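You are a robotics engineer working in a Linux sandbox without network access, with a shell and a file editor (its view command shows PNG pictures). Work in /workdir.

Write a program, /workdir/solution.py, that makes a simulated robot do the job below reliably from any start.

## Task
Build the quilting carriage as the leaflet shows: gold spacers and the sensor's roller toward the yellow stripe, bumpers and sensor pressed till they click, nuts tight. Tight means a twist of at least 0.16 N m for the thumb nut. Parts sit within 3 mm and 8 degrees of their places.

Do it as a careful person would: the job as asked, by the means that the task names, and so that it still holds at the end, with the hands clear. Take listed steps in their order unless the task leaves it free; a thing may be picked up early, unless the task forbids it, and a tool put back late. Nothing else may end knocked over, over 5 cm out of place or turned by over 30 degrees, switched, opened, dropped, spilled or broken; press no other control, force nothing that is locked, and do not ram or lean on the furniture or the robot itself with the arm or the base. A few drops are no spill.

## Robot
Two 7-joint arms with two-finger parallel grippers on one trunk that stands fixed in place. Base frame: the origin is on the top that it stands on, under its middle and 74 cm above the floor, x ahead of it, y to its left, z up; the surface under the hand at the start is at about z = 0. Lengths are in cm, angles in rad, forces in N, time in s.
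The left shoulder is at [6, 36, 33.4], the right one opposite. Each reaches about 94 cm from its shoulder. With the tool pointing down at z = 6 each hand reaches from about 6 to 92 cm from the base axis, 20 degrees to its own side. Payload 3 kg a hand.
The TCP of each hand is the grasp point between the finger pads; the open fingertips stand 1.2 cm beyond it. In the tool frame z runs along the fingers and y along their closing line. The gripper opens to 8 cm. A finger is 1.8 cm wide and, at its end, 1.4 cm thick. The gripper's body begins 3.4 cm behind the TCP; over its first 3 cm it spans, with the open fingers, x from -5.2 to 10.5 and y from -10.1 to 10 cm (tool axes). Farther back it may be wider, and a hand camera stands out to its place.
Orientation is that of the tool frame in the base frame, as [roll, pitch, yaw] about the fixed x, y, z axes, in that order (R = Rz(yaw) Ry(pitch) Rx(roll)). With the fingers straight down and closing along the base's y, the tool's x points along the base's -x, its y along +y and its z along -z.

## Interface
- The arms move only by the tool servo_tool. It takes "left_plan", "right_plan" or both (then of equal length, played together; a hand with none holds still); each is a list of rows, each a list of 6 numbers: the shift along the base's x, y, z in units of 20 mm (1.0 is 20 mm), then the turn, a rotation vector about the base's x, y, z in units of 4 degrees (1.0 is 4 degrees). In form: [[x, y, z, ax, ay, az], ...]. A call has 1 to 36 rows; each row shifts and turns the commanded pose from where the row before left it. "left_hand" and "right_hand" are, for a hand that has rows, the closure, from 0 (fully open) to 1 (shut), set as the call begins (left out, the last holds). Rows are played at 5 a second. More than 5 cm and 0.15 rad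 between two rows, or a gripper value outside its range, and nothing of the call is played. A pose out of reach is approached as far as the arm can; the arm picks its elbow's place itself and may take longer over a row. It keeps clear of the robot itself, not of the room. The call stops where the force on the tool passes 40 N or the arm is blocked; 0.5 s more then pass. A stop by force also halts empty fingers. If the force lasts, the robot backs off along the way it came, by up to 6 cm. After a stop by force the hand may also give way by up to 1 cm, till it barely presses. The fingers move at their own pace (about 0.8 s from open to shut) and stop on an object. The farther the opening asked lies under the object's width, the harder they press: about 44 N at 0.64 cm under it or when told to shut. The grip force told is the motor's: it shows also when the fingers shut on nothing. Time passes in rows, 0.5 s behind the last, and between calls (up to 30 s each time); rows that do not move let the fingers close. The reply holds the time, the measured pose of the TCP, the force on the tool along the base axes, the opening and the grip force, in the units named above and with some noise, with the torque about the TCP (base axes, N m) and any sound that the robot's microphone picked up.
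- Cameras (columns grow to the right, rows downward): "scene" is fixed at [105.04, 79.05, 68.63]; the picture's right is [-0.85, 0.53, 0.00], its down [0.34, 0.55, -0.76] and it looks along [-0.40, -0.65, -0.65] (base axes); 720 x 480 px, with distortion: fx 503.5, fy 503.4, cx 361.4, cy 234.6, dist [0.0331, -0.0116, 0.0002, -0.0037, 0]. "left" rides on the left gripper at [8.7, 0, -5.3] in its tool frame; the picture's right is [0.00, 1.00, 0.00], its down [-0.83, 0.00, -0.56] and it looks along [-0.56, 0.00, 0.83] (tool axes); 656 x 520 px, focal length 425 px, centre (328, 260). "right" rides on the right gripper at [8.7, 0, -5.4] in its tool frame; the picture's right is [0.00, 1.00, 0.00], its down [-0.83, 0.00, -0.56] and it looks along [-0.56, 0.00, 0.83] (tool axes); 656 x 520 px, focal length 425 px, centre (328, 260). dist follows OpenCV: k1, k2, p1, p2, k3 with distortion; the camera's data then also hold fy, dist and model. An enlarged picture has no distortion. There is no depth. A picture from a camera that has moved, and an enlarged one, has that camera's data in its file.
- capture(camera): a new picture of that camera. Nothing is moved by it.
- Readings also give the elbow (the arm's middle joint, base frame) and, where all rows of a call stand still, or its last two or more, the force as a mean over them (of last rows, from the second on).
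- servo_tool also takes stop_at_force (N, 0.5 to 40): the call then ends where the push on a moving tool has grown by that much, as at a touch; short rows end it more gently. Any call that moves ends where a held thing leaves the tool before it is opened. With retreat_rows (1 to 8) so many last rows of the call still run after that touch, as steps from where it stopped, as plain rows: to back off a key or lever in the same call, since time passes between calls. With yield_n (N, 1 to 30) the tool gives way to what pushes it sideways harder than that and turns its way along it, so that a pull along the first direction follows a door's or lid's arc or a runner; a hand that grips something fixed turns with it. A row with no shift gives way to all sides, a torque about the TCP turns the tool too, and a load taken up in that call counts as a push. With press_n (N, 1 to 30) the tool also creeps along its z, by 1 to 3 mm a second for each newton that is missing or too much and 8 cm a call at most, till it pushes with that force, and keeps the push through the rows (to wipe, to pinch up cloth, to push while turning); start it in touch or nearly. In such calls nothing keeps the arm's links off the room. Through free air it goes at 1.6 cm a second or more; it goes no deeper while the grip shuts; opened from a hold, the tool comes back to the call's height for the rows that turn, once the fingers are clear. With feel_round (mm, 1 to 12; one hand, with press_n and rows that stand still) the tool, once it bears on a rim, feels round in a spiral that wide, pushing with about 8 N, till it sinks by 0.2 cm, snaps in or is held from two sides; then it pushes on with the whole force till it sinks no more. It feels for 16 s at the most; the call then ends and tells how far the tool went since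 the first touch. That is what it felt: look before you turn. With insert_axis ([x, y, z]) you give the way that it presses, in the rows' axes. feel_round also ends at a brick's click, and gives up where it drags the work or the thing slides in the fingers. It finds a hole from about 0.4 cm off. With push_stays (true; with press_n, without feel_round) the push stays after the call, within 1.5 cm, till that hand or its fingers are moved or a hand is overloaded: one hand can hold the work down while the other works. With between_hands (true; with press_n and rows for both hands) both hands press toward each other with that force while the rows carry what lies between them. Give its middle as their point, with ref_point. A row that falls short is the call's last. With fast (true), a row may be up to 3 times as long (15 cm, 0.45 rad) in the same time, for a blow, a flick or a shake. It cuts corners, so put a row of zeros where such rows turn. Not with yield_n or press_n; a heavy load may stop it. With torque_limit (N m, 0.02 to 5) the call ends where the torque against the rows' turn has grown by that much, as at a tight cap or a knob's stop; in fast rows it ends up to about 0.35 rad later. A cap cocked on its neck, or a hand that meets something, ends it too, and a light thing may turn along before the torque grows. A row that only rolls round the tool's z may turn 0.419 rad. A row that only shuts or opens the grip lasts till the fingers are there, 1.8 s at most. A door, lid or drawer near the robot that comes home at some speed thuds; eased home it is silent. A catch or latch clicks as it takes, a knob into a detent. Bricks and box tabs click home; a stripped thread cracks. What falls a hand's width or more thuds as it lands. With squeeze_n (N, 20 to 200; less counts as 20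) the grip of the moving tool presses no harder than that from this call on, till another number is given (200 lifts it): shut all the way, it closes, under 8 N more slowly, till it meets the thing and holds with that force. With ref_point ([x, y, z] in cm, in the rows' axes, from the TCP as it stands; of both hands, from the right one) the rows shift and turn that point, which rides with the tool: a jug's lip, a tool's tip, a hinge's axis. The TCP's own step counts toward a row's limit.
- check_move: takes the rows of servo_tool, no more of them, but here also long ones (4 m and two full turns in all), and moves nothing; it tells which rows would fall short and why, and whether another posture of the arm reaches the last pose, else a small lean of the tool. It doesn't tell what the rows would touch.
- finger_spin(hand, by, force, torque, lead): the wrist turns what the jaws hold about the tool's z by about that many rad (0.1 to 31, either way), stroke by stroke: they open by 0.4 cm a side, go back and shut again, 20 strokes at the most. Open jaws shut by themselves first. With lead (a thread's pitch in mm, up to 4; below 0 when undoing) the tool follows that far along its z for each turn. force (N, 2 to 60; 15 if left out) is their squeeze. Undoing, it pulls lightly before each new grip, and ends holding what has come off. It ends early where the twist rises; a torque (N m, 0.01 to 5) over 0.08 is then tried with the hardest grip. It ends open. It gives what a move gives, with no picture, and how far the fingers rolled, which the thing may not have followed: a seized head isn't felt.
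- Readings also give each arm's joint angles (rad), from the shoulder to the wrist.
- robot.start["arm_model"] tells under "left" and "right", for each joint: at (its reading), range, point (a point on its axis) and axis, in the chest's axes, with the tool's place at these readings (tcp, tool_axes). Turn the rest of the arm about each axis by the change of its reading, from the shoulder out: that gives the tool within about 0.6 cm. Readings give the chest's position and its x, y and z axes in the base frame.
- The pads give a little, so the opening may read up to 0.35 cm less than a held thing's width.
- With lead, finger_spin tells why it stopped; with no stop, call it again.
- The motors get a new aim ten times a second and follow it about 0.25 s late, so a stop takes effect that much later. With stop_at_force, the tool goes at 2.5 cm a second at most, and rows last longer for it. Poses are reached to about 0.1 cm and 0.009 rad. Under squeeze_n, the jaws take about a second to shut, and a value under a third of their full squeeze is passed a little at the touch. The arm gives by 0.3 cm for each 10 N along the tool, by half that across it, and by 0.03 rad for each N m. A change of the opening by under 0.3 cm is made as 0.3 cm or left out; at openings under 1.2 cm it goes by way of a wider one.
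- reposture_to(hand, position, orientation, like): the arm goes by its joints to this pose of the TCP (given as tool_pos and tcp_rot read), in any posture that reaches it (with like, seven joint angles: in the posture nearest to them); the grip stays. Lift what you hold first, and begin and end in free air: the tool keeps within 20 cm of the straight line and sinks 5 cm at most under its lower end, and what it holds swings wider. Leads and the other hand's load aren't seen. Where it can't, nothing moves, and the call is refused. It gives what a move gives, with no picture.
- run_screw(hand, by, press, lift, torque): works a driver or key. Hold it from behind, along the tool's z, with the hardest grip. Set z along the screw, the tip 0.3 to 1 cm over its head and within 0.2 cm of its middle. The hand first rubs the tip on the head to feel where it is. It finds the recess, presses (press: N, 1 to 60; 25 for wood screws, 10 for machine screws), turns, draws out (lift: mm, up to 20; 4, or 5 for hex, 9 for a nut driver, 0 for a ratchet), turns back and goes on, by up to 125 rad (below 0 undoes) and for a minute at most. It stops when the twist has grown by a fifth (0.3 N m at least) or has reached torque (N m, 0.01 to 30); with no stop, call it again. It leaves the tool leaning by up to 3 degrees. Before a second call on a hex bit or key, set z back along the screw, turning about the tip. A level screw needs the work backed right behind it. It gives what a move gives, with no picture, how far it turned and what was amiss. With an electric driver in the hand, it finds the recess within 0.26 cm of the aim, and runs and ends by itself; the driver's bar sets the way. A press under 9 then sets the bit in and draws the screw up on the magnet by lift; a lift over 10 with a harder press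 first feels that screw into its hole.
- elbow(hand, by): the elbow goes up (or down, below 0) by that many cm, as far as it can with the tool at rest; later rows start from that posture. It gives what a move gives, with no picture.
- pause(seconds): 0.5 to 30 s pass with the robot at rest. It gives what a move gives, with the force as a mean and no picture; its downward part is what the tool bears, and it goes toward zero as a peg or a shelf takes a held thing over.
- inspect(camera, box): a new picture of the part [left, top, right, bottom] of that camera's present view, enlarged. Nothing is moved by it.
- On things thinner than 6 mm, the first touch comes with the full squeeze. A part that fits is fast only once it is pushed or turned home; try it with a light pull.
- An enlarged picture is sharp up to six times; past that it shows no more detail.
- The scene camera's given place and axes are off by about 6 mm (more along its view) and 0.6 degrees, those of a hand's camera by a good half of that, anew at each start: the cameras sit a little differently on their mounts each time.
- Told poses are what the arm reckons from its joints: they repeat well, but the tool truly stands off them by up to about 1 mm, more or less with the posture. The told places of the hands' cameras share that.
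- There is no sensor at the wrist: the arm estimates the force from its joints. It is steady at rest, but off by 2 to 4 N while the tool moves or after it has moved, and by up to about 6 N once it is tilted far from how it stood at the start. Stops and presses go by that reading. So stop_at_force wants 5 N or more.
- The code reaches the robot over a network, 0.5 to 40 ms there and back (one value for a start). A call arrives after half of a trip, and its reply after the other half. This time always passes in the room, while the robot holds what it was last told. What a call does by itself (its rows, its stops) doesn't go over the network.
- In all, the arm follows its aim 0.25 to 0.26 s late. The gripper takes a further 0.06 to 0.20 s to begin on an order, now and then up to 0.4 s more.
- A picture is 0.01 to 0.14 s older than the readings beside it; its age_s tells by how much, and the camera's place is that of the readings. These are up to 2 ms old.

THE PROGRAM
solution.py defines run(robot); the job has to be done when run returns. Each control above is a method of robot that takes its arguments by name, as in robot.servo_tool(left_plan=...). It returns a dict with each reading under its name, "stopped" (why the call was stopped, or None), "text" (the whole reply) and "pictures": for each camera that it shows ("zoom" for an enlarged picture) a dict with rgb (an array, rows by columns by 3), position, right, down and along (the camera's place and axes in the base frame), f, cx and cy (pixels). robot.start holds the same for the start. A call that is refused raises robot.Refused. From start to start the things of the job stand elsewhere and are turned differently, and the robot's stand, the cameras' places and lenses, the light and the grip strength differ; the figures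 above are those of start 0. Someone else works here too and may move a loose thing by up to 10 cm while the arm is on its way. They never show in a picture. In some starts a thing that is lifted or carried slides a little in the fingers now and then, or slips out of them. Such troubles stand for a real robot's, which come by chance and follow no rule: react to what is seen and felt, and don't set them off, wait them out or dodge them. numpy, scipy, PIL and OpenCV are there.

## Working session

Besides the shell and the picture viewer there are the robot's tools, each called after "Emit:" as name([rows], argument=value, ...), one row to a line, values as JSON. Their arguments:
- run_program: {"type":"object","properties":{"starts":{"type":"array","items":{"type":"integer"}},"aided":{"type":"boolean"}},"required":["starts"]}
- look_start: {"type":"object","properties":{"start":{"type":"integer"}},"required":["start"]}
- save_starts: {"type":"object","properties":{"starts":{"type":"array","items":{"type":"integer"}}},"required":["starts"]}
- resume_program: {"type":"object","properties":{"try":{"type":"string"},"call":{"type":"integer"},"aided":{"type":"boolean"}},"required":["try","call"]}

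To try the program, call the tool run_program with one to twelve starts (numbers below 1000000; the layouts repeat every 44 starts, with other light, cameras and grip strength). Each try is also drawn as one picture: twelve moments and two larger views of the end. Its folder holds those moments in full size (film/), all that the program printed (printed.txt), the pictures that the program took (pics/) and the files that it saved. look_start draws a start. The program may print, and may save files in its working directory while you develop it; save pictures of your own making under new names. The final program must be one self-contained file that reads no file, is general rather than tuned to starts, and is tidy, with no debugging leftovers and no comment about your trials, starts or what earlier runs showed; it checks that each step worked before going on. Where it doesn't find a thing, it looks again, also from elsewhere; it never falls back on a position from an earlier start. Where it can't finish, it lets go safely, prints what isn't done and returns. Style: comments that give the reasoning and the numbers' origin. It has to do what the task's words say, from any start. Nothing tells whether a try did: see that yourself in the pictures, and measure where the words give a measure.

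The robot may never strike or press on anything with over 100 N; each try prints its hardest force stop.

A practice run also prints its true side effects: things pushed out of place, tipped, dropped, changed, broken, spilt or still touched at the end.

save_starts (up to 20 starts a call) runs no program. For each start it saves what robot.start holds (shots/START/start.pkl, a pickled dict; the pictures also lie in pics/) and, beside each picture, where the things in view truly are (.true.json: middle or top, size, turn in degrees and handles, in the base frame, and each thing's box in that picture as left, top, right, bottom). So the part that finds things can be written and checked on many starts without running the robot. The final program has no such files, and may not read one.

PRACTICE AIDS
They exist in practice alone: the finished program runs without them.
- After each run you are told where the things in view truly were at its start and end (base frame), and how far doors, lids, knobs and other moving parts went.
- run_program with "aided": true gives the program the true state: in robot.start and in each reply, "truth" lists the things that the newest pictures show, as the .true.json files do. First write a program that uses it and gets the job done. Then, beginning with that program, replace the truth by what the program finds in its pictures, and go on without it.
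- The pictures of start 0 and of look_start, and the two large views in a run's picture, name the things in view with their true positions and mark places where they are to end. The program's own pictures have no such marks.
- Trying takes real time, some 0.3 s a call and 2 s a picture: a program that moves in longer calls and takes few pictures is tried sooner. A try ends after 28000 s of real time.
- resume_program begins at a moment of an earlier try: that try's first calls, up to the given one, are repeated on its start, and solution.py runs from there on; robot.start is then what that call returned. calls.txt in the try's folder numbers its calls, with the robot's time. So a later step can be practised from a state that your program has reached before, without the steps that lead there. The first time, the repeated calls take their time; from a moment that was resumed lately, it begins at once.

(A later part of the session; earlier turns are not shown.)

Emit:
run_program(starts=[7,51,95,139,267,269,275,276,268,273,284,297])

```text
start 7: the program ran to its end; ended at 689 s after 551 calls; force stops 0; side effects: none; picture: runs/038_start7/film.png
truly, at the start (base frame, cm): carriage plate middle [56.0, 14.0, 2.5], turned 90.0 degrees; hexagonal spacer middle [42.2, 5.0, 0.6], turned 154.0 degrees; steel washer middle [64.4, 34.5, 2.2], turned 90.0 degrees; grooved wheel middle [51.0, -21.0, 1.6], turned 90.0 degrees; hexagonal spacer middle [71.3, 13.5, 0.6], turned 57.0 degrees; grooved wheel middle [32.3, -10.5, 0.8], turned 154.0 degrees; steel washer middle [58.8, 34.5, 2.2], turned 90.0 degrees; round spacer middle [41.8, 16.9, 0.6], turned -50.0 degrees; steel washer middle [53.2, 34.5, 2.2], turned 90.0 degrees; grooved wheel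 middle [71.8, -3.5, 0.8], turned 148.0 degrees; round spacer middle [40.0, 10.0, 0.6], turned 134.0 degrees; grooved wheel middle [67.8, -12.6, 1.6], turned 133.0 degrees; steel washer middle [47.6, 34.5, 2.2], turned 90.0 degrees; thumb nut middle [42.1, 33.8, 0.8], turned 137.0 degrees; stitch sensor middle [50.9, 47.3, 2.2], turned 90.0 degrees; thumb nut middle [58.8, 40.3, 2.0], turned 90.0 degrees
truly, at the end (base frame, cm): carriage plate middle [55.7, 14.0, 2.5], turned 90.0 degrees; steel washer middle [64.4, 34.5, 2.2], turned 90.0 degrees; grooved wheel middle [61.2, 6.5, 3.0], turned 90.0 degrees; grooved wheel middle [50.2, 21.5, 3.0], turned 152.0 degrees; steel washer middle [58.8, 34.5, 2.2], turned 90.0 degrees; steel washer middle [53.2, 34.5, 2.2], turned 90.0 degrees; grooved wheel middle [61.1, 21.5, 3.0], turned 148.0 degrees; grooved wheel middle [50.2, 6.5, 3.0], turned 134.0 degrees; steel washer middle [47.6, 34.5, 2.2], turned 90.0 degrees; thumb nut middle [42.1, 33.8, 0.8], turned 137.0 degrees; stitch sensor middle [56.8, 14.0, 2.0], turned 90.0 degrees; thumb nut middle [58.8, 40.3, 2.0], turned 90.0 degrees; thumb nut middle [53.2, 40.3, 2.0], turned 90.0 degrees; rubber bumper middle [55.7, 25.6, 1.6], turned 113.0 degrees; thumb nut middle [62.7, 55.3, 0.8], turned -57.0 degrees; rubber bumper middle [55.7, 2.4, 1.6], turned 136.0 degrees
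ODD ['the left tool went since the first touch: [-0.2, -0.04, -0.08]'] 129.7
trouble: the place for setting a part down is taken
END []
LEFT 0

start 51: the program ran to its end; ended at 612 s after 514 calls; force stops 0; side effects: none; picture: runs/038_start51/film.png
truly, at the start (base frame, cm): carriage plate middle [56.0, 14.0, 2.5], turned 90.0 degrees; hexagonal spacer middle [42.2, 5.0, 0.6], turned 154.0 degrees; steel washer middle [64.4, 34.5, 2.2], turned 90.0 degrees; grooved wheel middle [51.0, -21.0, 1.6], turned 90.0 degrees; hexagonal spacer middle [71.3, 13.5, 0.6], turned 57.0 degrees; grooved wheel middle [32.3, -10.5, 0.8], turned 154.0 degrees; steel washer middle [58.8, 34.5, 2.2], turned 90.0 degrees; round spacer middle [41.8, 16.9, 0.6], turned -50.0 degrees; steel washer middle [53.2, 34.5, 2.2], turned 90.0 degrees; grooved wheel middle [71.8, -3.5, 0.8], turned 148.0 degrees; round spacer middle [40.0, 10.0, 0.6], turned 134.0 degrees; grooved wheel middle [67.8, -12.6, 1.6], turned 133.0 degrees; steel washer middle [47.6, 34.5, 2.2], turned 90.0 degrees; thumb nut middle [42.1, 33.8, 0.8], turned 137.0 degrees; stitch sensor middle [50.9, 47.3, 2.2], turned 90.0 degrees; thumb nut middle [58.8, 40.3, 2.0], turned 90.0 degrees
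truly, at the end (base frame, cm): carriage plate middle [55.9, 14.0, 2.5], turned 90.0 degrees; steel washer middle [64.5, 34.4, 2.2], turned 89.0 degrees; grooved wheel middle [50.5, 6.5, 3.0], turned 89.0 degrees; grooved wheel middle [50.5, 21.6, 3.0], turned -162.0 degrees; steel washer middle [58.9, 34.5, 2.2], turned 89.0 degrees; steel washer middle [53.3, 34.5, 2.2], turned 90.0 degrees; grooved wheel middle [61.5, 21.5, 3.0], turned 161.0 degrees; grooved wheel middle [61.4, 6.6, 3.0], turned 135.0 degrees; steel washer middle [47.7, 34.6, 2.2], turned 89.0 degrees; thumb nut middle [42.1, 33.8, 0.8], turned 137.0 degrees; stitch sensor middle [57.0, 14.0, 2.0], turned 89.0 degrees; thumb nut middle [59.0, 40.3, 2.0], turned 89.0 degrees; thumb nut middle [53.4, 40.4, 2.0], turned 89.0 degrees; rubber bumper middle [55.9, 25.6, 1.6], turned 122.0 degrees; thumb nut middle [62.7, 55.3, 0.8], turned -57.0 degrees; rubber bumper middle [55.9, 2.4, 1.6], turned 135.0 degrees
trouble: a wheel has been moved
END []
LEFT 0

start 95: the program ran to its end; ended at 563 s after 462 calls; force stops 0; side effects: none; picture: runs/038_start95/film.png
truly, at the start (base frame, cm): carriage plate middle [56.0, 14.0, 2.5], turned 90.0 degrees; hexagonal spacer middle [42.2, 5.0, 0.6], turned 153.0 degrees; steel washer middle [64.4, 34.5, 2.2], turned 90.0 degrees; grooved wheel middle [51.0, -21.0, 1.6], turned 90.0 degrees; hexagonal spacer middle [71.3, 13.5, 0.6], turned 57.0 degrees; grooved wheel middle [32.2, -10.5, 0.8], turned 154.0 degrees; steel washer middle [58.8, 34.5, 2.2], turned 90.0 degrees; round spacer middle [41.8, 16.9, 0.6], turned -50.0 degrees; steel washer middle [53.2, 34.5, 2.2], turned 90.0 degrees; grooved wheel middle [71.8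, -3.5, 0.8], turned 148.0 degrees; round spacer middle [40.0, 9.9, 0.6], turned 134.0 degrees; grooved wheel middle [67.8, -12.6, 1.6], turned 133.0 degrees; steel washer middle [47.6, 34.5, 2.2], turned 90.0 degrees; thumb nut middle [42.1, 33.8, 0.8], turned 137.0 degrees; stitch sensor middle [50.9, 47.3, 2.2], turned 90.0 degrees; thumb nut middle [58.8, 40.3, 2.0], turned 90.0 degrees
truly, at the end (base frame, cm): carriage plate middle [55.8, 14.0, 2.5], turned 90.0 degrees; steel washer middle [64.4, 34.5, 2.2], turned 90.0 degrees; grooved wheel middle [50.3, 6.5, 3.0], turned 90.0 degrees; grooved wheel middle [50.3, 21.5, 3.0], turned -164.0 degrees; steel washer middle [58.8, 34.5, 2.2], turned 90.0 degrees; steel washer middle [53.2, 34.5, 2.2], turned 90.0 degrees; grooved wheel middle [61.2, 21.6, 3.0], turned 149.0 degrees; grooved wheel middle [61.3, 6.6, 3.0], turned 135.0 degrees; steel washer middle [47.6, 34.5, 2.2], turned 90.0 degrees; thumb nut middle [42.1, 33.8, 0.8], turned 137.0 degrees; stitch sensor middle [56.9, 14.0, 2.0], turned 91.0 degrees; thumb nut middle [58.8, 40.3, 2.0], turned 90.0 degrees; thumb nut middle [53.2, 40.3, 2.0], turned 90.0 degrees; rubber bumper middle [55.7, 25.6, 1.6], turned 116.0 degrees; thumb nut middle [62.7, 55.3, 0.8], turned -57.0 degrees; rubber bumper middle [55.8, 2.4, 1.6], turned 106.0 degrees
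ODD ['the left tool went since the first touch: [-0.16, 0.03, -0.38]'] 126.3
END []
LEFT 0

start 139: the program ran to its end; ended at 593 s after 479 calls; force stops 0; side effects: none; picture: runs/038_start139/film.png
truly, at the start (base frame, cm): carriage plate middle [56.0, 14.0, 2.5], turned 90.0 degrees; hexagonal spacer middle [42.2, 5.0, 0.6], turned 153.0 degrees; steel washer middle [64.4, 34.5, 2.2], turned 90.0 degrees; grooved wheel middle [51.0, -21.0, 1.6], turned 90.0 degrees; hexagonal spacer middle [71.3, 13.5, 0.6], turned 57.0 degrees; grooved wheel middle [32.2, -10.5, 0.8], turned 154.0 degrees; steel washer middle [58.8, 34.5, 2.2], turned 90.0 degrees; round spacer middle [41.8, 16.9, 0.6], turned -50.0 degrees; steel washer middle [53.2, 34.5, 2.2], turned 90.0 degrees; grooved wheel middle [71.8, -3.5, 0.8], turned 148.0 degrees; round spacer middle [40.0, 9.9, 0.6], turned 134.0 degrees; grooved wheel middle [67.8, -12.6, 1.6], turned 133.0 degrees; steel washer middle [47.6, 34.5, 2.2], turned 90.0 degrees; thumb nut middle [42.1, 33.8, 0.8], turned 137.0 degrees; stitch sensor middle [50.9, 47.3, 2.2], turned 90.0 degrees; thumb nut middle [58.8, 40.3, 2.0], turned 90.0 degrees
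truly, at the end (base frame, cm): carriage plate middle [55.9, 14.1, 2.5], turned 90.0 degrees; steel washer middle [64.4, 34.5, 2.2], turned 90.0 degrees; grooved wheel middle [50.3, 21.6, 3.0], turned 90.0 degrees; grooved wheel middle [50.4, 6.5, 3.0], turned 154.0 degrees; steel washer middle [58.8, 34.5, 2.2], turned 90.0 degrees; steel washer middle [53.2, 34.5, 2.2], turned 90.0 degrees; grooved wheel middle [61.3, 21.5, 3.0], turned 148.0 degrees; grooved wheel middle [61.4, 6.6, 3.0], turned 135.0 degrees; steel washer middle [47.6, 34.5, 2.2], turned 90.0 degrees; thumb nut middle [42.1, 33.8, 0.8], turned 137.0 degrees; stitch sensor middle [57.0, 14.1, 2.0], turned 90.0 degrees; thumb nut middle [58.8, 40.3, 2.0], turned 90.0 degrees; thumb nut middle [53.2, 40.3, 2.0], turned 90.0 degrees; rubber bumper middle [55.9, 25.7, 1.6], turned 123.0 degrees; thumb nut middle [62.7, 55.3, 0.8], turned -57.0 degrees; rubber bumper middle [55.9, 2.5, 1.6], turned 105.0 degrees
ODD ['the right forearm leant on something, up to 129 N'] 476.6
trouble: the right arm fell short: stopped in row 24 (right hand): the arm was blocked (forearm on something outside); the commanded pose is now the measured one
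ODD ['the right forearm leant on something, up to 61 N'] 523.3
trouble: the right arm fell short: stopped in row 26 (right hand): the arm was blocked (forearm on something outside); the commanded pose is now the measured one
ODD ['the right forearm leant on something, up to 6 N'] 544.7
ODD ['the right forearm leant on something, up to 6 N'] 547.3
END ['hardest press of base, trunk or arm so far: 92 N', 'stops so far: 2']
LEFT 0

start 267: the program ran to its end; ended at 566 s after 461 calls; force stops 0; side effects: none; picture: runs/038_start267/film.png
truly, at the start (base frame, cm): carriage plate middle [57.6, 15.5, 2.5], turned 94.0 degrees; hexagonal spacer middle [71.5, -14.4, 0.6], turned -147.0 degrees; steel washer middle [64.4, 34.5, 2.2], turned 90.0 degrees; grooved wheel middle [51.0, -21.0, 1.6], turned 90.0 degrees; hexagonal spacer middle [35.2, -18.3, 0.6], turned -44.0 degrees; grooved wheel middle [72.4, 3.1, 0.8], turned -43.0 degrees; steel washer middle [58.8, 34.5, 2.2], turned 90.0 degrees; round spacer middle [74.9, -3.8, 0.6], turned 87.0 degrees; steel washer middle [53.2, 34.5, 2.2], turned 90.0 degrees; grooved wheel middle [58.5, -4.8, 1.6], turned -139.0 degrees; round spacer middle [42.7, 23.1, 0.6], turned 96.0 degrees; grooved wheel middle [47.2, -13.0, 1.6], turned -162.0 degrees; steel washer middle [47.6, 34.5, 2.2], turned 90.0 degrees; thumb nut middle [43.4, 31.2, 1.1], turned 12.0 degrees; stitch sensor middle [50.9, 47.3, 2.2], turned 90.0 degrees; thumb nut middle [58.8, 40.3, 2.0], turned 90.0 degrees
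truly, at the end (base frame, cm): carriage plate middle [57.4, 15.5, 2.5], turned 94.0 degrees; steel washer middle [64.3, 34.4, 2.2], turned 91.0 degrees; grooved wheel middle [52.4, 7.7, 3.0], turned 90.0 degrees; grooved wheel middle [62.3, 23.4, 3.0], turned -43.0 degrees; steel washer middle [58.7, 34.3, 2.2], turned 91.0 degrees; steel washer middle [53.1, 34.2, 2.2], turned 91.0 degrees; grooved wheel middle [63.4, 8.5, 3.0], turned -139.0 degrees; grooved wheel middle [51.4, 22.7, 3.0], turned -162.0 degrees; steel washer middle [47.5, 34.1, 2.2], turned 91.0 degrees; thumb nut middle [43.4, 31.2, 1.1], turned 10.0 degrees; stitch sensor middle [58.5, 15.6, 2.0], turned 94.0 degrees; thumb nut middle [58.6, 40.1, 2.0], turned 91.0 degrees; thumb nut middle [53.0, 40.0, 2.0], turned 91.0 degrees; rubber bumper middle [58.2, 4.0, 1.6], turned 136.0 degrees; thumb nut middle [44.5, 53.9, 1.3], turned -169.0 degrees; rubber bumper middle [56.6, 27.1, 1.6], turned 140.0 degrees
END []
LEFT 0

start 269: the program ran to its end; ended at 880 s after 712 calls; force stops 1, the hardest at 40 N; side effects: none; picture: runs/038_start269/film.png
truly, at the start (base frame, cm): carriage plate middle [56.1, 15.7, 2.5], turned 87.0 degrees; hexagonal spacer middle [72.4, 7.8, 0.6], turned 176.0 degrees; steel washer middle [64.4, 34.5, 2.2], turned 90.0 degrees; grooved wheel middle [51.2, -21.6, 1.6], turned 88.0 degrees; hexagonal spacer middle [41.9, 8.0, 0.6], turned -130.0 degrees; grooved wheel middle [46.0, -7.8, 1.6], turned 8.0 degrees; steel washer middle [58.8, 34.5, 2.2], turned 90.0 degrees; round spacer middle [39.9, -11.6, 0.6], turned -132.0 degrees; steel washer middle [53.2, 34.5, 2.2], turned 90.0 degrees; grooved wheel middle [65.7, -23.0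, 1.6], turned -78.0 degrees; round spacer middle [42.1, 17.3, 0.6], turned -99.0 degrees; grooved wheel middle [69.1, -8.2, 1.4], turned 2.0 degrees; steel washer middle [47.6, 34.5, 2.2], turned 90.0 degrees; thumb nut middle [66.7, 43.2, 2.0], turned 124.0 degrees; stitch sensor middle [50.9, 47.3, 2.2], turned 90.0 degrees; thumb nut middle [58.8, 40.3, 2.0], turned 90.0 degrees
truly, at the end (base frame, cm): carriage plate middle [56.0, 15.8, 2.5], turned 87.0 degrees; steel washer middle [64.4, 34.5, 2.2], turned 90.0 degrees; grooved wheel middle [61.1, 8.0, 3.0], turned 89.0 degrees; grooved wheel middle [50.1, 8.6, 3.0], turned 2.0 degrees; steel washer middle [58.8, 34.5, 2.2], turned 90.0 degrees; steel washer middle [53.2, 34.5, 2.2], turned 90.0 degrees; grooved wheel middle [50.8, 23.5, 3.0], turned -78.0 degrees; grooved wheel middle [61.8, 23.0, 3.0], turned 9.0 degrees; steel washer middle [47.6, 34.5, 2.2], turned 90.0 degrees; thumb nut middle [66.7, 43.2, 2.0], turned 124.0 degrees; stitch sensor middle [57.1, 15.7, 2.0], turned 87.0 degrees; thumb nut middle [58.8, 40.3, 2.0], turned 90.0 degrees; thumb nut middle [53.2, 40.3, 2.0], turned 90.0 degrees; rubber bumper middle [56.5, 27.4, 1.6], turned 102.0 degrees; thumb nut middle [69.1, 36.2, 0.8], turned -13.0 degrees; rubber bumper middle [55.4, 4.2, 1.6], turned 119.0 degrees
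trouble: a part slipped out of the fingers
trouble: a part slipped out of the fingers
trouble: a part slipped out of the fingers
trouble: a part slipped out of the fingers
END ['stops so far: 1, the hardest at 40 N']
LEFT 0

start 275: the program ran to its end; ended at 690 s after 571 calls; force stops 0; side effects: none; picture: runs/038_start275/film.png
truly, at the start (base frame, cm): carriage plate middle [56.0, 14.0, 2.5], turned 90.0 degrees; hexagonal spacer middle [70.5, -25.9, 0.6], turned 25.0 degrees; steel washer middle [64.4, 34.5, 2.2], turned 90.0 degrees; grooved wheel middle [51.0, -21.0, 1.6], turned 90.0 degrees; hexagonal spacer middle [42.2, 20.8, 0.6], turned 116.0 degrees; grooved wheel middle [56.9, -30.5, 0.8], turned 26.0 degrees; steel washer middle [58.8, 34.5, 2.2], turned 90.0 degrees; round spacer middle [59.5, -14.0, 1.4], turned -107.0 degrees; steel washer middle [53.2, 34.5, 2.2], turned 90.0 degrees; grooved wheel middle [71.8, 5.7, 0.8], turned 107.0 degrees; round spacer middle [32.1, -12.2, 0.6], turned -173.0 degrees; grooved wheel middle [46.0, -8.7, 1.6], turned -33.0 degrees; steel washer middle [47.6, 34.5, 2.2], turned 90.0 degrees; thumb nut middle [66.7, 45.0, 2.0], turned -164.0 degrees; stitch sensor middle [50.9, 47.3, 2.2], turned 90.0 degrees; thumb nut middle [58.8, 40.3, 2.0], turned 90.0 degrees
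truly, at the end (base frame, cm): carriage plate middle [55.9, 14.1, 2.5], turned 90.0 degrees; steel washer middle [64.4, 34.5, 2.2], turned 90.0 degrees; grooved wheel middle [50.4, 21.6, 3.0], turned 105.0 degrees; grooved wheel middle [50.3, 6.5, 3.0], turned 27.0 degrees; steel washer middle [58.8, 34.5, 2.2], turned 90.0 degrees; steel washer middle [53.2, 34.5, 2.2], turned 90.0 degrees; grooved wheel middle [61.4, 21.5, 3.0], turned 107.0 degrees; grooved wheel middle [61.3, 6.5, 3.0], turned -32.0 degrees; steel washer middle [47.6, 34.5, 2.2], turned 90.0 degrees; thumb nut middle [66.7, 45.0, 2.0], turned -164.0 degrees; stitch sensor middle [57.0, 14.1, 2.0], turned 90.0 degrees; thumb nut middle [58.8, 40.3, 2.0], turned 90.0 degrees; thumb nut middle [53.2, 40.3, 2.0], turned 90.0 degrees; rubber bumper middle [55.9, 25.7, 1.6], turned 104.0 degrees; thumb nut middle [70.0, 50.8, 0.8], turned 71.0 degrees; rubber bumper middle [55.9, 2.5, 1.6], turned 15.0 degrees
trouble: the wheel at (-5.5, 7.5) on the plate does not sit right
END []
LEFT 0

start 276: the program ran to its end; ended at 604 s after 497 calls; force stops 0; side effects: none; picture: runs/038_start276/film.png
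truly, at the start (base frame, cm): carriage plate middle [57.0, 13.0, 2.5], turned 87.0 degrees; hexagonal spacer middle [66.6, -17.7, 1.4], turned -60.0 degrees; steel washer middle [64.4, 34.5, 2.2], turned 90.0 degrees; grooved wheel middle [51.0, -21.0, 1.6], turned 90.0 degrees; hexagonal spacer middle [71.9, 8.5, 0.6], turned 83.0 degrees; grooved wheel middle [62.8, -5.1, 1.6], turned 64.0 degrees; steel washer middle [58.8, 34.5, 2.2], turned 90.0 degrees; round spacer middle [72.6, -12.3, 0.6], turned -134.0 degrees; steel washer middle [53.2, 34.5, 2.2], turned 90.0 degrees; grooved wheel middle [61.3, -29.4, 0.8], turned 144.0 degrees; round spacer middle [33.9, -24.7, 0.6], turned 159.0 degrees; grooved wheel middle [42.6, -17.1, 1.2], turned 179.0 degrees; steel washer middle [47.6, 34.5, 2.2], turned 90.0 degrees; thumb nut middle [47.0, 53.2, 0.8], turned -145.0 degrees; stitch sensor middle [50.9, 47.3, 2.2], turned 90.0 degrees; thumb nut middle [58.8, 40.3, 2.0], turned 90.0 degrees
truly, at the end (base frame, cm): carriage plate middle [56.9, 13.1, 2.5], turned 87.0 degrees; steel washer middle [64.4, 34.5, 2.2], turned 90.0 degrees; grooved wheel middle [62.0, 5.3, 3.0], turned 90.0 degrees; grooved wheel middle [62.8, 20.3, 3.0], turned 65.0 degrees; steel washer middle [58.8, 34.5, 2.2], turned 90.0 degrees; round spacer middle [51.8, 20.8, 1.6], turned -123.0 degrees; steel washer middle [53.2, 34.5, 2.2], turned 90.0 degrees; grooved wheel middle [51.0, 5.8, 3.0], turned 145.0 degrees; round spacer middle [51.1, 5.9, 1.6], turned 159.0 degrees; grooved wheel middle [51.8, 20.9, 3.0], turned -176.0 degrees; steel washer middle [47.6, 34.5, 2.2], turned 90.0 degrees; thumb nut middle [47.0, 53.2, 0.8], turned -145.0 degrees; stitch sensor middle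 [58.0, 13.0, 2.0], turned 86.0 degrees; thumb nut middle [58.8, 40.3, 2.0], turned 90.0 degrees; thumb nut middle [53.2, 40.3, 2.0], turned 90.0 degrees; rubber bumper middle [56.3, 1.5, 1.6], turned 120.0 degrees
trouble: a bumper has been moved
END []
LEFT 0

start 268: the program ran to its end; ended at 635 s after 506 calls; force stops 0; side effects: none; picture: runs/038_start268/film.png
truly, at the start (base frame, cm): carriage plate middle [57.1, 13.1, 2.5], turned 88.0 degrees; hexagonal spacer middle [43.2, 8.6, 0.6], turned -114.0 degrees; steel washer middle [64.4, 34.5, 2.2], turned 90.0 degrees; grooved wheel middle [50.4, -20.0, 1.6], turned 87.0 degrees; hexagonal spacer middle [59.5, -32.1, 0.6], turned -67.0 degrees; grooved wheel middle [57.5, -20.7, 1.6], turned -89.0 degrees; steel washer middle [58.8, 34.5, 2.2], turned 90.0 degrees; round spacer middle [56.3, -27.3, 0.6], turned 7.0 degrees; steel washer middle [53.2, 34.5, 2.2], turned 90.0 degrees; grooved wheel middle [42.5, -21.1, 1.3], turned -110.0 degrees; round spacer middle [72.7, -3.5, 0.6], turned 105.0 degrees; grooved wheel middle [71.7, 10.5, 0.8], turned -39.0 degrees; steel washer middle [47.6, 34.5, 2.2], turned 90.0 degrees; thumb nut middle [42.6, 52.1, 0.8], turned 153.0 degrees; stitch sensor middle [50.9, 47.3, 2.2], turned 90.0 degrees; thumb nut middle [58.8, 40.3, 2.0], turned 90.0 degrees
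truly, at the end (base frame, cm): carriage plate middle [57.0, 13.2, 2.5], turned 88.0 degrees; steel washer middle [64.4, 34.5, 2.2], turned 90.0 degrees; grooved wheel middle [51.8, 20.8, 3.0], turned 87.0 degrees; grooved wheel middle [62.2, 5.5, 3.0], turned -90.0 degrees; steel washer middle [58.8, 34.5, 2.2], turned 90.0 degrees; steel washer middle [53.2, 34.6, 2.2], turned 90.0 degrees; grooved wheel middle [51.3, 5.8, 3.0], turned -107.0 degrees; grooved wheel middle [62.8, 20.5, 3.0], turned -39.0 degrees; steel washer middle [47.6, 34.6, 2.2], turned 90.0 degrees; thumb nut middle [42.6, 52.1, 0.8], turned 153.0 degrees; stitch sensor middle [58.1, 13.1, 2.0], turned 87.0 degrees; thumb nut middle [58.8, 40.3, 2.0], turned 90.0 degrees; thumb nut middle [53.2, 40.3, 2.0], turned 90.0 degrees; rubber bumper middle [56.6, 1.6, 1.6], turned 73.0 degrees; thumb nut middle [57.2, 53.6, 0.8], turned -105.0 degrees; rubber bumper middle [57.4, 24.8, 1.6], turned 105.0 degrees
END []
LEFT 0

start 273: the program ran to its end; ended at 635 s after 527 calls; force stops 1, the hardest at 40 N; side effects: none; picture: runs/038_start273/film.png
truly, at the start (base frame, cm): carriage plate middle [57.5, 12.1, 2.5], turned 91.0 degrees; hexagonal spacer middle [74.7, 14.2, 0.6], turned -128.0 degrees; steel washer middle [64.4, 34.5, 2.2], turned 90.0 degrees; grooved wheel middle [51.0, -21.0, 1.6], turned 90.0 degrees; hexagonal spacer middle [56.3, -8.1, 1.4], turned 69.0 degrees; grooved wheel middle [73.2, -13.1, 0.8], turned -15.0 degrees; steel washer middle [58.8, 34.5, 2.2], turned 90.0 degrees; round spacer middle [33.4, -16.5, 0.6], turned -36.0 degrees; steel washer middle [53.2, 34.5, 2.2], turned 90.0 degrees; grooved wheel middle [43.3, -17.8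, 1.3], turned -48.0 degrees; round spacer middle [67.1, -23.7, 1.4], turned -96.0 degrees; grooved wheel middle [53.2, -28.9, 0.8], turned -110.0 degrees; steel washer middle [47.6, 34.5, 2.2], turned 90.0 degrees; thumb nut middle [44.8, 47.0, 2.0], turned -56.0 degrees; stitch sensor middle [50.9, 47.3, 2.2], turned 90.0 degrees; thumb nut middle [58.8, 40.3, 2.0], turned 90.0 degrees
truly, at the end (base frame, cm): carriage plate middle [57.3, 12.2, 2.5], turned 91.0 degrees; hexagonal spacer middle [62.7, 19.8, 1.6], turned -128.0 degrees; steel washer middle [64.4, 34.3, 2.2], turned 90.0 degrees; grooved wheel middle [62.9, 4.7, 3.0], turned 90.0 degrees; hexagonal spacer middle [62.8, 4.7, 1.6], turned 70.0 degrees; grooved wheel middle [62.6, 19.7, 3.0], turned 5.0 degrees; steel washer middle [58.8, 34.3, 2.2], turned 90.0 degrees; steel washer middle [53.2, 34.4, 2.2], turned 90.0 degrees; grooved wheel middle [51.7, 19.6, 3.0], turned -51.0 degrees; grooved wheel middle [51.8, 4.6, 3.0], turned -110.0 degrees; steel washer middle [47.6, 34.4, 2.2], turned 90.0 degrees; thumb nut middle [44.9, 46.9, 2.0], turned -57.0 degrees; stitch sensor middle [58.4, 12.2, 2.0], turned 90.0 degrees; thumb nut middle [58.8, 40.1, 2.0], turned 90.0 degrees; thumb nut middle [53.2, 40.2, 2.0], turned 90.0 degrees; rubber bumper middle [57.1, 23.8, 1.6], turned 120.0 degrees
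trouble: a bumper's stem missed the holder's hole
END ['stops so far: 1, the hardest at 40 N']
LEFT 0

start 284: the program ran to its end; ended at 736 s after 569 calls; force stops 0; side effects: none; picture: runs/038_start284/film.png
truly, at the start (base frame, cm): carriage plate middle [56.0, 14.0, 2.5], turned 90.0 degrees; hexagonal spacer middle [42.0, 2.9, 0.6], turned 111.0 degrees; steel washer middle [64.4, 34.5, 2.2], turned 90.0 degrees; grooved wheel middle [51.0, -21.0, 1.6], turned 90.0 degrees; hexagonal spacer middle [43.9, -19.2, 1.1], turned 0.0 degrees; grooved wheel middle [53.4, -3.6, 1.6], turned -100.0 degrees; steel washer middle [58.8, 34.5, 2.2], turned 90.0 degrees; round spacer middle [41.5, 21.5, 0.6], turned 100.0 degrees; steel washer middle [53.2, 34.5, 2.2], turned 90.0 degrees; grooved wheel middle [72.8, -10.7, 0.8], turned 6.0 degrees; round spacer middle [51.4, -28.7, 0.6], turned -169.0 degrees; grooved wheel middle [72.5, 16.6, 0.8], turned -151.0 degrees; steel washer middle [47.6, 34.5, 2.2], turned 90.0 degrees; thumb nut middle [69.5, 30.1, 0.8], turned -13.0 degrees; stitch sensor middle [50.9, 47.3, 2.2], turned 90.0 degrees; thumb nut middle [58.8, 40.3, 2.0], turned 90.0 degrees
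truly, at the end (base frame, cm): carriage plate middle [55.4, 14.1, 2.5], turned 92.0 degrees; steel washer middle [64.5, 34.5, 2.2], turned 90.0 degrees; grooved wheel middle [49.7, 21.4, 3.0], turned 90.0 degrees; grooved wheel middle [60.6, 21.8, 3.0], turned -101.0 degrees; steel washer middle [58.9, 34.5, 2.2], turned 90.0 degrees; round spacer middle [49.6, 21.4, 1.6], turned 101.0 degrees; steel washer middle [53.3, 34.5, 2.2], turned 90.0 degrees; grooved wheel middle [61.2, 6.7, 3.0], turned 5.0 degrees; grooved wheel middle [50.2, 6.4, 3.0], turned -150.0 degrees; steel washer middle [47.7, 34.5, 2.2], turned 90.0 degrees; thumb nut middle [69.5, 30.1, 0.8], turned -13.0 degrees; stitch sensor middle [56.5, 14.1, 2.0], turned 91.0 degrees; thumb nut middle [58.9, 40.3, 2.0], turned 90.0 degrees; thumb nut middle [53.3, 40.3, 2.0], turned 90.0 degrees; rubber bumper middle [55.8, 2.5, 1.6], turned 92.0 degrees; thumb nut middle [45.0, 47.4, 2.0], turned -78.0 degrees
ODD ['the left tool went since the first touch: [-0.76, 0.28, -0.05]'] 393.4
trouble: a part slipped out of the fingers
END []
LEFT 0

start 297: the program ran to its end; ended at 634 s after 526 calls; force stops 0; side effects: none; picture: runs/038_start297/film.png
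truly, at the start (base frame, cm): carriage plate middle [57.9, 16.5, 2.5], turned 88.0 degrees; hexagonal spacer middle [49.1, -6.5, 1.4], turned -58.0 degrees; steel washer middle [64.4, 34.5, 2.2], turned 90.0 degrees; grooved wheel middle [51.0, -21.0, 1.6], turned 90.0 degrees; hexagonal spacer middle [41.0, 12.6, 0.6], turned 127.0 degrees; grooved wheel middle [42.8, -30.7, 0.8], turned 145.0 degrees; steel washer middle [58.8, 34.5, 2.2], turned 90.0 degrees; round spacer middle [51.5, 0.1, 0.6], turned -37.0 degrees; steel washer middle [53.2, 34.5, 2.2], turned 90.0 degrees; grooved wheel middle [73.0, -4.2, 0.8], turned 113.0 degrees; round spacer middle [50.9, -31.0, 0.6], turned -43.0 degrees; grooved wheel middle [37.9, -19.8, 0.8], turned -70.0 degrees; steel washer middle [47.6, 34.5, 2.2], turned 90.0 degrees; thumb nut middle [42.7, 43.0, 0.8], turned 99.0 degrees; stitch sensor middle [50.9, 47.3, 2.2], turned 90.0 degrees; thumb nut middle [58.8, 40.3, 2.0], turned 90.0 degrees
truly, at the end (base frame, cm): carriage plate middle [57.8, 16.5, 2.5], turned 88.0 degrees; steel washer middle [64.4, 34.3, 2.2], turned 90.0 degrees; grooved wheel middle [63.1, 8.8, 3.0], turned 90.0 degrees; grooved wheel middle [52.1, 9.1, 3.0], turned 145.0 degrees; steel washer middle [58.8, 34.4, 2.2], turned 90.0 degrees; steel washer middle [53.2, 34.4, 2.2], turned 90.0 degrees; grooved wheel middle [63.6, 23.8, 3.0], turned 129.0 degrees; grooved wheel middle [52.6, 24.2, 3.0], turned -70.0 degrees; steel washer middle [47.6, 34.4, 2.2], turned 90.0 degrees; thumb nut middle [42.7, 43.0, 0.8], turned 99.0 degrees; stitch sensor middle [58.9, 16.5, 2.0], turned 88.0 degrees; thumb nut middle [58.8, 40.2, 2.0], turned 90.0 degrees; thumb nut middle [53.2, 40.2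, 2.0], turned 90.0 degrees; rubber bumper middle [57.5, 4.9, 1.6], turned 166.0 degrees; thumb nut middle [63.7, 42.7, 2.0], turned 93.0 degrees; rubber bumper middle [58.2, 28.1, 1.6], turned 91.0 degrees
trouble: the wheel at (5.5, 7.5) on the plate does not sit right
END []
LEFT 0
```

```bash
cd /workdir && cat > k1.py <<'EOF'
import pickle,glob,numpy as np,cv2
from scipy.spatial.transform import Rotation
np.set_printoptions(suppress=True,precision=2,linewidth=200)
def spin(v): return cv2.Rodrigues(np.asarray(v,float))[0]
class Chain:
    def __init__(s,m,chest):
        s.at=np.array(m['at']); s.axis=np.array(m['axis']); s.axis/=np.linalg.norm(s.axis,axis=1)[:,None]; s.point=np.array(m['point'])+chest
        s.tcp=np.array(m['tcp'])+chest; s.R=Rotation.from_matrix(np.array(m['tool_axes']).T).as_matrix(); s.range=np.array(m['range'])
    def fk(s,q):
        R=np.eye(3); t=np.zeros(3); P=[];A=[]
        for a,p,d in zip(s.axis,s.point,np.asarray(q)-s.at):
            P.append(R@p+t); A.append(R@a)
            r=spin(a*d); t=t+R@(p-r@p); R=R@r
        return np.array(P),np.array(A),R@s.tcp+t,R@s.R
    def step(s,q,p,R,w,damp=1e-3,n=3):
        q=np.array(q,float)
        for _ in range(n):
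            P,A,tp,tR=s.fk(q)
            J=np.vstack([np.cross(A,tp-P).T/100,A.T])
            e=np.r_[(p-tp)/100,Rotation.from_matrix(R@tR.T).as_rotvec()]
            Jw=J*w
            q=q+w*(Jw.T@np.linalg.solve(Jw@Jw.T+damp**2*np.eye(6),e))
        return q
def load(pat='runs/038_*'):
    for f in sorted(glob.glob(pat+'/rec.pkl')):
        d=pickle.load(open(f,'rb'))
        ch={k:Chain(d['model'][k],np.array(d['chest'])) for k in('left','right')}
        for r in d['records']:
            yield f.split('/')[1],ch[r['side']],r
def predict(c,r,w=np.ones(7),**k):
    q=np.array(r['q0'])
    for p,R in r['poses'][1:]: q=c.step(q,p,R,w,**k)
    return q
if __name__=='__main__':
    data=list(load()); print(len(data))
    e=[];er=[]
    for f,c,r in data:
        P,A,p,R=c.fk(r['q1']); e.append(np.linalg.norm(p-r['pose'][0])); er.append(Rotation.from_matrix(R@r['pose'][1].T).magnitude())
    print('fk err',np.percentile(e,[50,90,100]),np.percentile(er,[50,90,100]))
    big=[(f,c,r) for f,c,r in data if not r['stopped'] and not r['options'] and np.abs(np.subtract(r['q1'],r['q0'])).max()>0.3]
    print(len(big))
    E=np.array([predict(c,r)-r['q1'] for f,c,r in big]); N=np.array([np.subtract(r['q0'],r['q1']) for f,c,r in big])
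    print(np.percentile(np.abs(E),[50,75,90,97,100],axis=0))
    for (f,c,r),e in list(zip(big,E))[:60]: print(r['side'][0],len(r['poses']),np.array(r['q0']),np.array(r['q1']),e)
EOF
time python k1.py
```

```text
3884
fk err [0.07 0.11 0.2 ] [0. 0. 0.]
1028
[[0.01 0.   0.01 0.   0.01 0.   0.01]
 [0.02 0.   0.02 0.   0.01 0.01 0.01]
 [0.03 0.01 0.03 0.01 0.02 0.01 0.02]
 [0.04 0.01 0.05 0.01 0.04 0.01 0.03]
 [1.89 1.38 1.85 0.03 1.23 0.28 0.77]]
r 11 [ 0.47  0.2   0.08  1.77 -0.02  1.16  0.56] [ 0.75  0.67  0.05  1.51 -0.04  0.96  1.5 ] [-0. -0.  0.  0.  0. -0.  0.]
r 15 [ 0.75  0.67  0.05  1.51 -0.04  0.96  1.5 ] [ 0.55  0.7   0.3   1.51 -0.23  0.98  0.13] [-0.   -0.    0.01  0.   -0.01 -0.    0.  ]
r 15 [ 0.55  0.7   0.3   1.51 -0.23  0.98  0.13] [ 0.35  0.76  0.57  1.49 -0.45  1.02 -1.33] [-0.   -0.    0.01  0.01 -0.01 -0.    0.01]
r 15 [ 0.35  0.76  0.57  1.49 -0.45  1.02 -1.33] [ 0.2   0.85  0.79  1.49 -0.66  1.08 -2.71] [-0.01  0.01  0.01 -0.01 -0.01  0.01 -0.  ]
r 6 [ 0.2   0.85  0.79  1.49 -0.66  1.08 -2.71] [ 0.04  0.54  0.74  2.06 -0.93  0.41 -2.39] [ 0.   -0.   -0.   -0.   -0.01  0.01  0.  ]
r 37 [ 0.04  0.54  0.74  2.06 -0.93  0.41 -2.39] [-0.85 -0.49  0.24  2.52  0.13  1.1  -0.35] [-0.  0.  0.  0. -0. -0. -0.]
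l 19 [-0.46 -0.47 -0.11  2.52 -0.06  1.09 -0.19] [-0.07  0.27  0.49  2.22 -0.19  0.69  1.62] [-0.05  0.    0.05  0.   -0.02  0.    0.01]
l 15 [-0.07  0.27  0.49  2.22 -0.19  0.69  1.62] [-0.33  0.31  0.75  2.22 -0.32  0.71  0.22] [ 0.04 -0.01 -0.04 -0.    0.02 -0.   -0.01]
l 15 [-0.33  0.31  0.75  2.22 -0.32  0.71  0.22] [-0.58  0.43  1.01  2.2  -0.53  0.78 -1.21] [-0. -0. -0.  0. -0. -0.  0.]
l 15 [-0.58  0.43  1.01  2.2  -0.53  0.78 -1.21] [-0.78  0.64  1.23  2.18 -0.81  0.89 -2.51] [ 0.    0.01  0.   -0.01  0.    0.01 -0.01]
l 6 [-0.28  0.3   0.69  2.23 -0.29  0.7  -2.86] [-0.28  0.04  0.61  2.67 -0.56  0.06 -2.58] [-0.02  0.    0.02  0.    0.04  0.   -0.04]
l 8 [-0.28  0.04  0.61  2.67 -0.56  0.06 -2.58] [-0.13  0.62  0.62  1.71 -0.31  1.26 -2.86] [ 0.   -0.01 -0.01  0.01  0.   -0.01  0.  ]
l 17 [-0.13  0.62  0.62  1.71 -0.31  1.26 -2.86] [-0.57  0.15  0.27  2.22 -0.43  0.45 -2.4 ] [-0.02 -0.    0.02  0.   -0.01  0.    0.01]
l 9 [-0.57  0.15  0.27  2.22 -0.43  0.45 -2.4 ] [-0.58 -0.4   0.18  2.82 -0.39  0.43 -2.17] [-0.02 -0.    0.02 -0.    0.03  0.   -0.02]
l 11 [-0.58 -0.4   0.18  2.82 -0.39  0.43 -2.17] [-0.24 -0.48  0.64  2.75 -0.14  0.72 -1.64] [ 0.    0.   -0.01  0.   -0.01 -0.    0.01]
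l 9 [-0.24 -0.48  0.64  2.75 -0.14  0.72 -1.64] [-0.45  0.26  0.72  2.07 -0.71  0.91 -1.4 ] [-0.04  0.    0.04  0.   -0.01  0.    0.01]
l 11 [-0.45  0.26  0.72  2.07 -0.71  0.91 -1.4 ] [ 0.1   0.67  0.73  1.5  -0.83  1.32 -1.06] [-0.    0.01  0.01 -0.   -0.01  0.01 -0.  ]
l 9 [ 0.1   0.67  0.73  1.5  -0.83  1.32 -1.06] [-0.06  0.18  0.96  2.15 -0.56  1.12 -0.88] [ 0. -0.  0.  0.  0. -0.  0.]
l 11 [-0.06  0.18  0.96  2.15 -0.56  1.12 -0.88] [ 0.65  0.87  0.79  1.2  -0.93  1.51 -0.97] [-0.01  0.01  0.02 -0.01 -0.02  0.01 -0.01]
l 11 [ 0.65  0.87  0.79  1.2  -0.93  1.51 -0.97] [ 0.36  1.04  0.89  1.07 -1.06  1.08 -2.26] [-0.   -0.    0.01  0.   -0.01  0.    0.01]
l 34 [ 0.36  1.04  0.89  1.07 -1.06  1.08 -2.26] [-1.07 -0.52  0.44  2.52  0.24  1.11 -0.44] [ 0.02 -0.   -0.01  0.01 -0.01 -0.    0.01]
r 18 [-0.85 -0.49  0.24  2.52  0.13  1.1  -0.35] [-0.42  0.79  0.5   1.18  0.02  1.33  1.35] [-0.01  0.    0.02  0.   -0.02 -0.    0.01]
r 18 [-0.42  0.79  0.5   1.18  0.02  1.33  1.35] [-0.89 -0.49  0.28  2.52  0.15  1.1  -0.36] [-0.01 -0.    0.01  0.   -0.   -0.    0.  ]
l 20 [-0.57 -0.47 -0.02  2.52 -0.01  1.09 -0.23] [-0.35  0.68  0.12  1.33 -0.49  1.03 -1.77] [-0.01 -0.    0.02 -0.   -0.02  0.    0.01]
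l 14 [-0.35  0.68  0.12  1.33 -0.49  1.03 -1.77] [-0.4   0.06  0.17  2.61 -0.42  0.44 -1.59] [-0.02  0.    0.02  0.    0.01 -0.   -0.01]
l 18 [-0.4   0.06  0.17  2.61 -0.42  0.44 -1.59] [-0.3   0.26  0.04  2.55 -0.04  0.33 -0.24] [-0.01  0.    0.01 -0.   -0.01  0.01  0.01]
l 17 [-0.34  0.3   0.07  2.54 -0.07  0.3  -0.21] [ 0.22  0.49  0.17  2.21 -0.18  0.45  0.52] [-0.01  0.    0.01  0.   -0.02 -0.01  0.02]
l 10 [ 0.23  0.45  0.17  2.23 -0.17  0.48  0.53] [ 0.    0.69  0.14  1.59 -0.08  1.05  0.17] [-0.01 -0.01  0.01  0.01 -0.   -0.01  0.  ]
l 20 [0.01 0.77 0.11 1.65 0.05 0.97 0.43] [0.52 0.87 0.21 1.5  0.11 0.88 1.11] [-0.01  0.    0.01  0.   -0.02  0.    0.01]
l 28 [0.5  0.76 0.21 1.46 0.01 1.03 1.01] [ 0.65  0.8   0.26  1.64 -1.19  0.98 -0.96] [ 0.01 -0.   -0.01  0.    0.   -0.01 -0.  ]
l 24 [ 0.65  0.82  0.25  1.63 -1.2   0.97 -0.94] [-1.24  0.73  0.87  2.29  0.4   0.35 -1.94] [ 0.02 -0.01 -0.02 -0.    0.04  0.01 -0.03]
l 10 [-1.27  0.68  0.91  2.31  0.41  0.38 -1.92] [-0.44  0.34  0.29  2.17 -0.38  0.74 -0.91] [ 0.02 -0.   -0.02  0.    0.01 -0.   -0.  ]
l 20 [-0.54  0.48  0.3   2.23 -0.3   0.47 -1.05] [ 0.22  0.65  0.36  1.99 -0.41  0.57 -0.19] [-0.02  0.01  0.02 -0.   -0.02  0.01  0.01]
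l 22 [ 0.21  0.59  0.38  2.01 -0.38  0.61 -0.2 ] [-0.4   0.69  0.16  1.62 -0.34  0.92 -1.09] [-0.01 -0.    0.02  0.   -0.02  0.    0.01]
l 8 [-0.4   0.69  0.16  1.62 -0.34  0.92 -1.09] [-0.12  0.99 -0.05  1.24 -0.57  1.36 -0.78] [-0.01 -0.    0.01  0.01 -0.   -0.   -0.  ]
l 18 [-0.12  1.02 -0.06  1.23 -0.57  1.34 -0.77] [-1.26  0.77  0.89  2.29  0.3   0.33 -1.88] [ 0.04 -0.03 -0.03 -0.01  0.09  0.01 -0.06]
l 10 [-0.91  0.52  0.58  2.25  0.86  0.52 -2.23] [-0.18  0.32  0.03  2.18 -0.26  0.72 -0.99] [ 0.01  0.   -0.01  0.    0.   -0.   -0.  ]
l 13 [-0.32  0.46  0.1   2.24 -0.1   0.45 -1.2 ] [ 0.02  0.44  0.16  2.34 -0.17  0.37 -0.72] [ 0.01 -0.   -0.01 -0.   -0.01  0.01  0.  ]
l 11 [ 0.01  0.38  0.17  2.35 -0.16  0.42 -0.73] [ 0.26  0.81  0.15  1.39 -0.24  1.1  -0.55] [ 0.  0. -0.  0. -0. -0.  0.]
l 8 [ 0.26  0.81  0.15  1.39 -0.24  1.1  -0.55] [ 0.24  0.79  0.11  1.61 -0.11  0.75 -0.18] [ 0.   -0.   -0.    0.   -0.   -0.01  0.01]
l 10 [ 0.23  0.82  0.11  1.61 -0.11  0.72 -0.18] [ 0.14  0.47  0.11  2.13 -0.1   0.55 -0.24] [-0.01  0.    0.    0.    0.01 -0.   -0.01]
l 12 [ 0.13  0.49  0.11  2.13 -0.1   0.52 -0.26] [ 0.44  0.28  0.27  2.29 -0.11  0.76  0.09] [-0.    0.    0.   -0.    0.01  0.   -0.01]
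l 23 [ 0.44  0.28  0.27  2.29 -0.11  0.76  0.09] [ 0.1   0.4   0.53  2.44 -0.53  0.4  -1.99] [ 0.01 -0.   -0.01  0.    0.01  0.   -0.01]
l 12 [ 0.12  0.44  0.49  2.43 -0.58  0.37 -1.95] [ 0.02  0.67  0.49  1.89 -0.47  0.71 -2.3 ] [-0.01  0.    0.02  0.   -0.01 -0.01  0.01]
l 10 [ 0.    0.62  0.52  1.9  -0.45  0.73 -2.3 ] [ 0.05 -0.03  0.48  2.76 -0.41  0.38 -1.54] [ 0.01  0.   -0.   -0.   -0.    0.01  0.01]
l 7 [ 0.05 -0.03  0.48  2.76 -0.41  0.38 -1.54] [ 0.01  0.24  0.4   2.68 -0.37  0.26 -2.12] [-0.    0.   -0.    0.    0.   -0.01 -0.01]
l 15 [-0.2   0.22  0.48  2.51 -0.24  0.44 -2.39] [ 0.26  0.14  0.43  2.49 -0.27  0.68 -0.48] [ 0.   -0.01 -0.    0.01  0.   -0.    0.  ]
l 21 [ 0.26  0.14  0.43  2.49 -0.27  0.68 -0.48] [-0.45 -0.47 -0.13  2.52 -0.07  1.09 -0.19] [-0.03 -0.    0.03  0.    0.01 -0.01 -0.01]
r 32 [-0.89 -0.49  0.28  2.52  0.15  1.1  -0.36] [ 0.31  0.63  0.6   2.09 -0.63  0.61 -1.79] [-0.02  0.01  0.01  0.   -0.01  0.    0.01]
r 10 [ 0.15  0.64  0.64  1.94 -0.56  0.74 -2.02] [ 0.05  0.77  0.52  1.61 -0.64  0.76 -2.28] [-0. -0. -0.  0. -0. -0.  0.]
r 31 [ 0.05  0.77  0.52  1.61 -0.64  0.76 -2.28] [-0.67 -0.47  0.08  2.53  0.04  1.08 -0.26] [-0.01 -0.    0.01 -0.    0.01  0.   -0.01]
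l 28 [-0.45 -0.47 -0.13  2.52 -0.07  1.09 -0.19] [ 0.38  1.08  0.26  1.1  -0.27  1.    0.92] [-0.03 -0.    0.04  0.01 -0.04 -0.01  0.02]
l 14 [ 0.36  1.1   0.28  1.11 -0.31  0.97  0.93] [-0.07  0.47  0.32  2.12 -0.26  0.59  0.69] [-0.   -0.    0.    0.01 -0.01 -0.01  0.  ]
l 20 [-0.06  0.49  0.3   2.13 -0.25  0.56  0.68] [-0.55 -0.46 -0.03  2.52 -0.02  1.09 -0.22] [-0.01 -0.01  0.01  0.    0.01 -0.   -0.01]
r 22 [-0.67 -0.47  0.08  2.53  0.04  1.08 -0.26] [-0.04  0.75  0.46  1.54 -0.23  1.06  0.8 ] [-0.02  0.    0.02 -0.   -0.02  0.    0.02]
r 8 [-0.03  0.9   0.47  1.49 -0.32  1.09  0.51] [ 0.04  0.63  0.4   2.05 -0.55  0.49  0.84] [ 0.01  0.   -0.   -0.    0.01  0.01 -0.  ]
r 5 [ 0.02  0.58  0.42  2.06 -0.51  0.53  0.81] [-0.09  0.62  0.56  1.81 -0.3   0.97  0.61] [ 0.02 -0.   -0.02 -0.    0.01  0.01 -0.01]
r 5 [-0.09  0.62  0.56  1.81 -0.3   0.97  0.61] [-0.01  0.62  0.46  2.   -0.46  0.63  0.76] [-0.01  0.    0.01  0.   -0.   -0.01  0.  ]
r 10 [ 0.01  0.65  0.43  1.99 -0.47  0.61  0.76] [ 0.27  0.82  0.47  1.57 -0.44  0.86  0.9 ] [ 0.    0.    0.   -0.   -0.    0.01  0.  ]
r 13 [ 0.27  0.83  0.47  1.57 -0.46  0.84  0.91] [-0.25  0.22  0.84  2.47  0.1   0.88  0.53] [-0.02  0.01  0.01 -0.   -0.01  0.    0.  ]
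real	0m8.149s
user	0m8.212s
sys	0m0.060s
```

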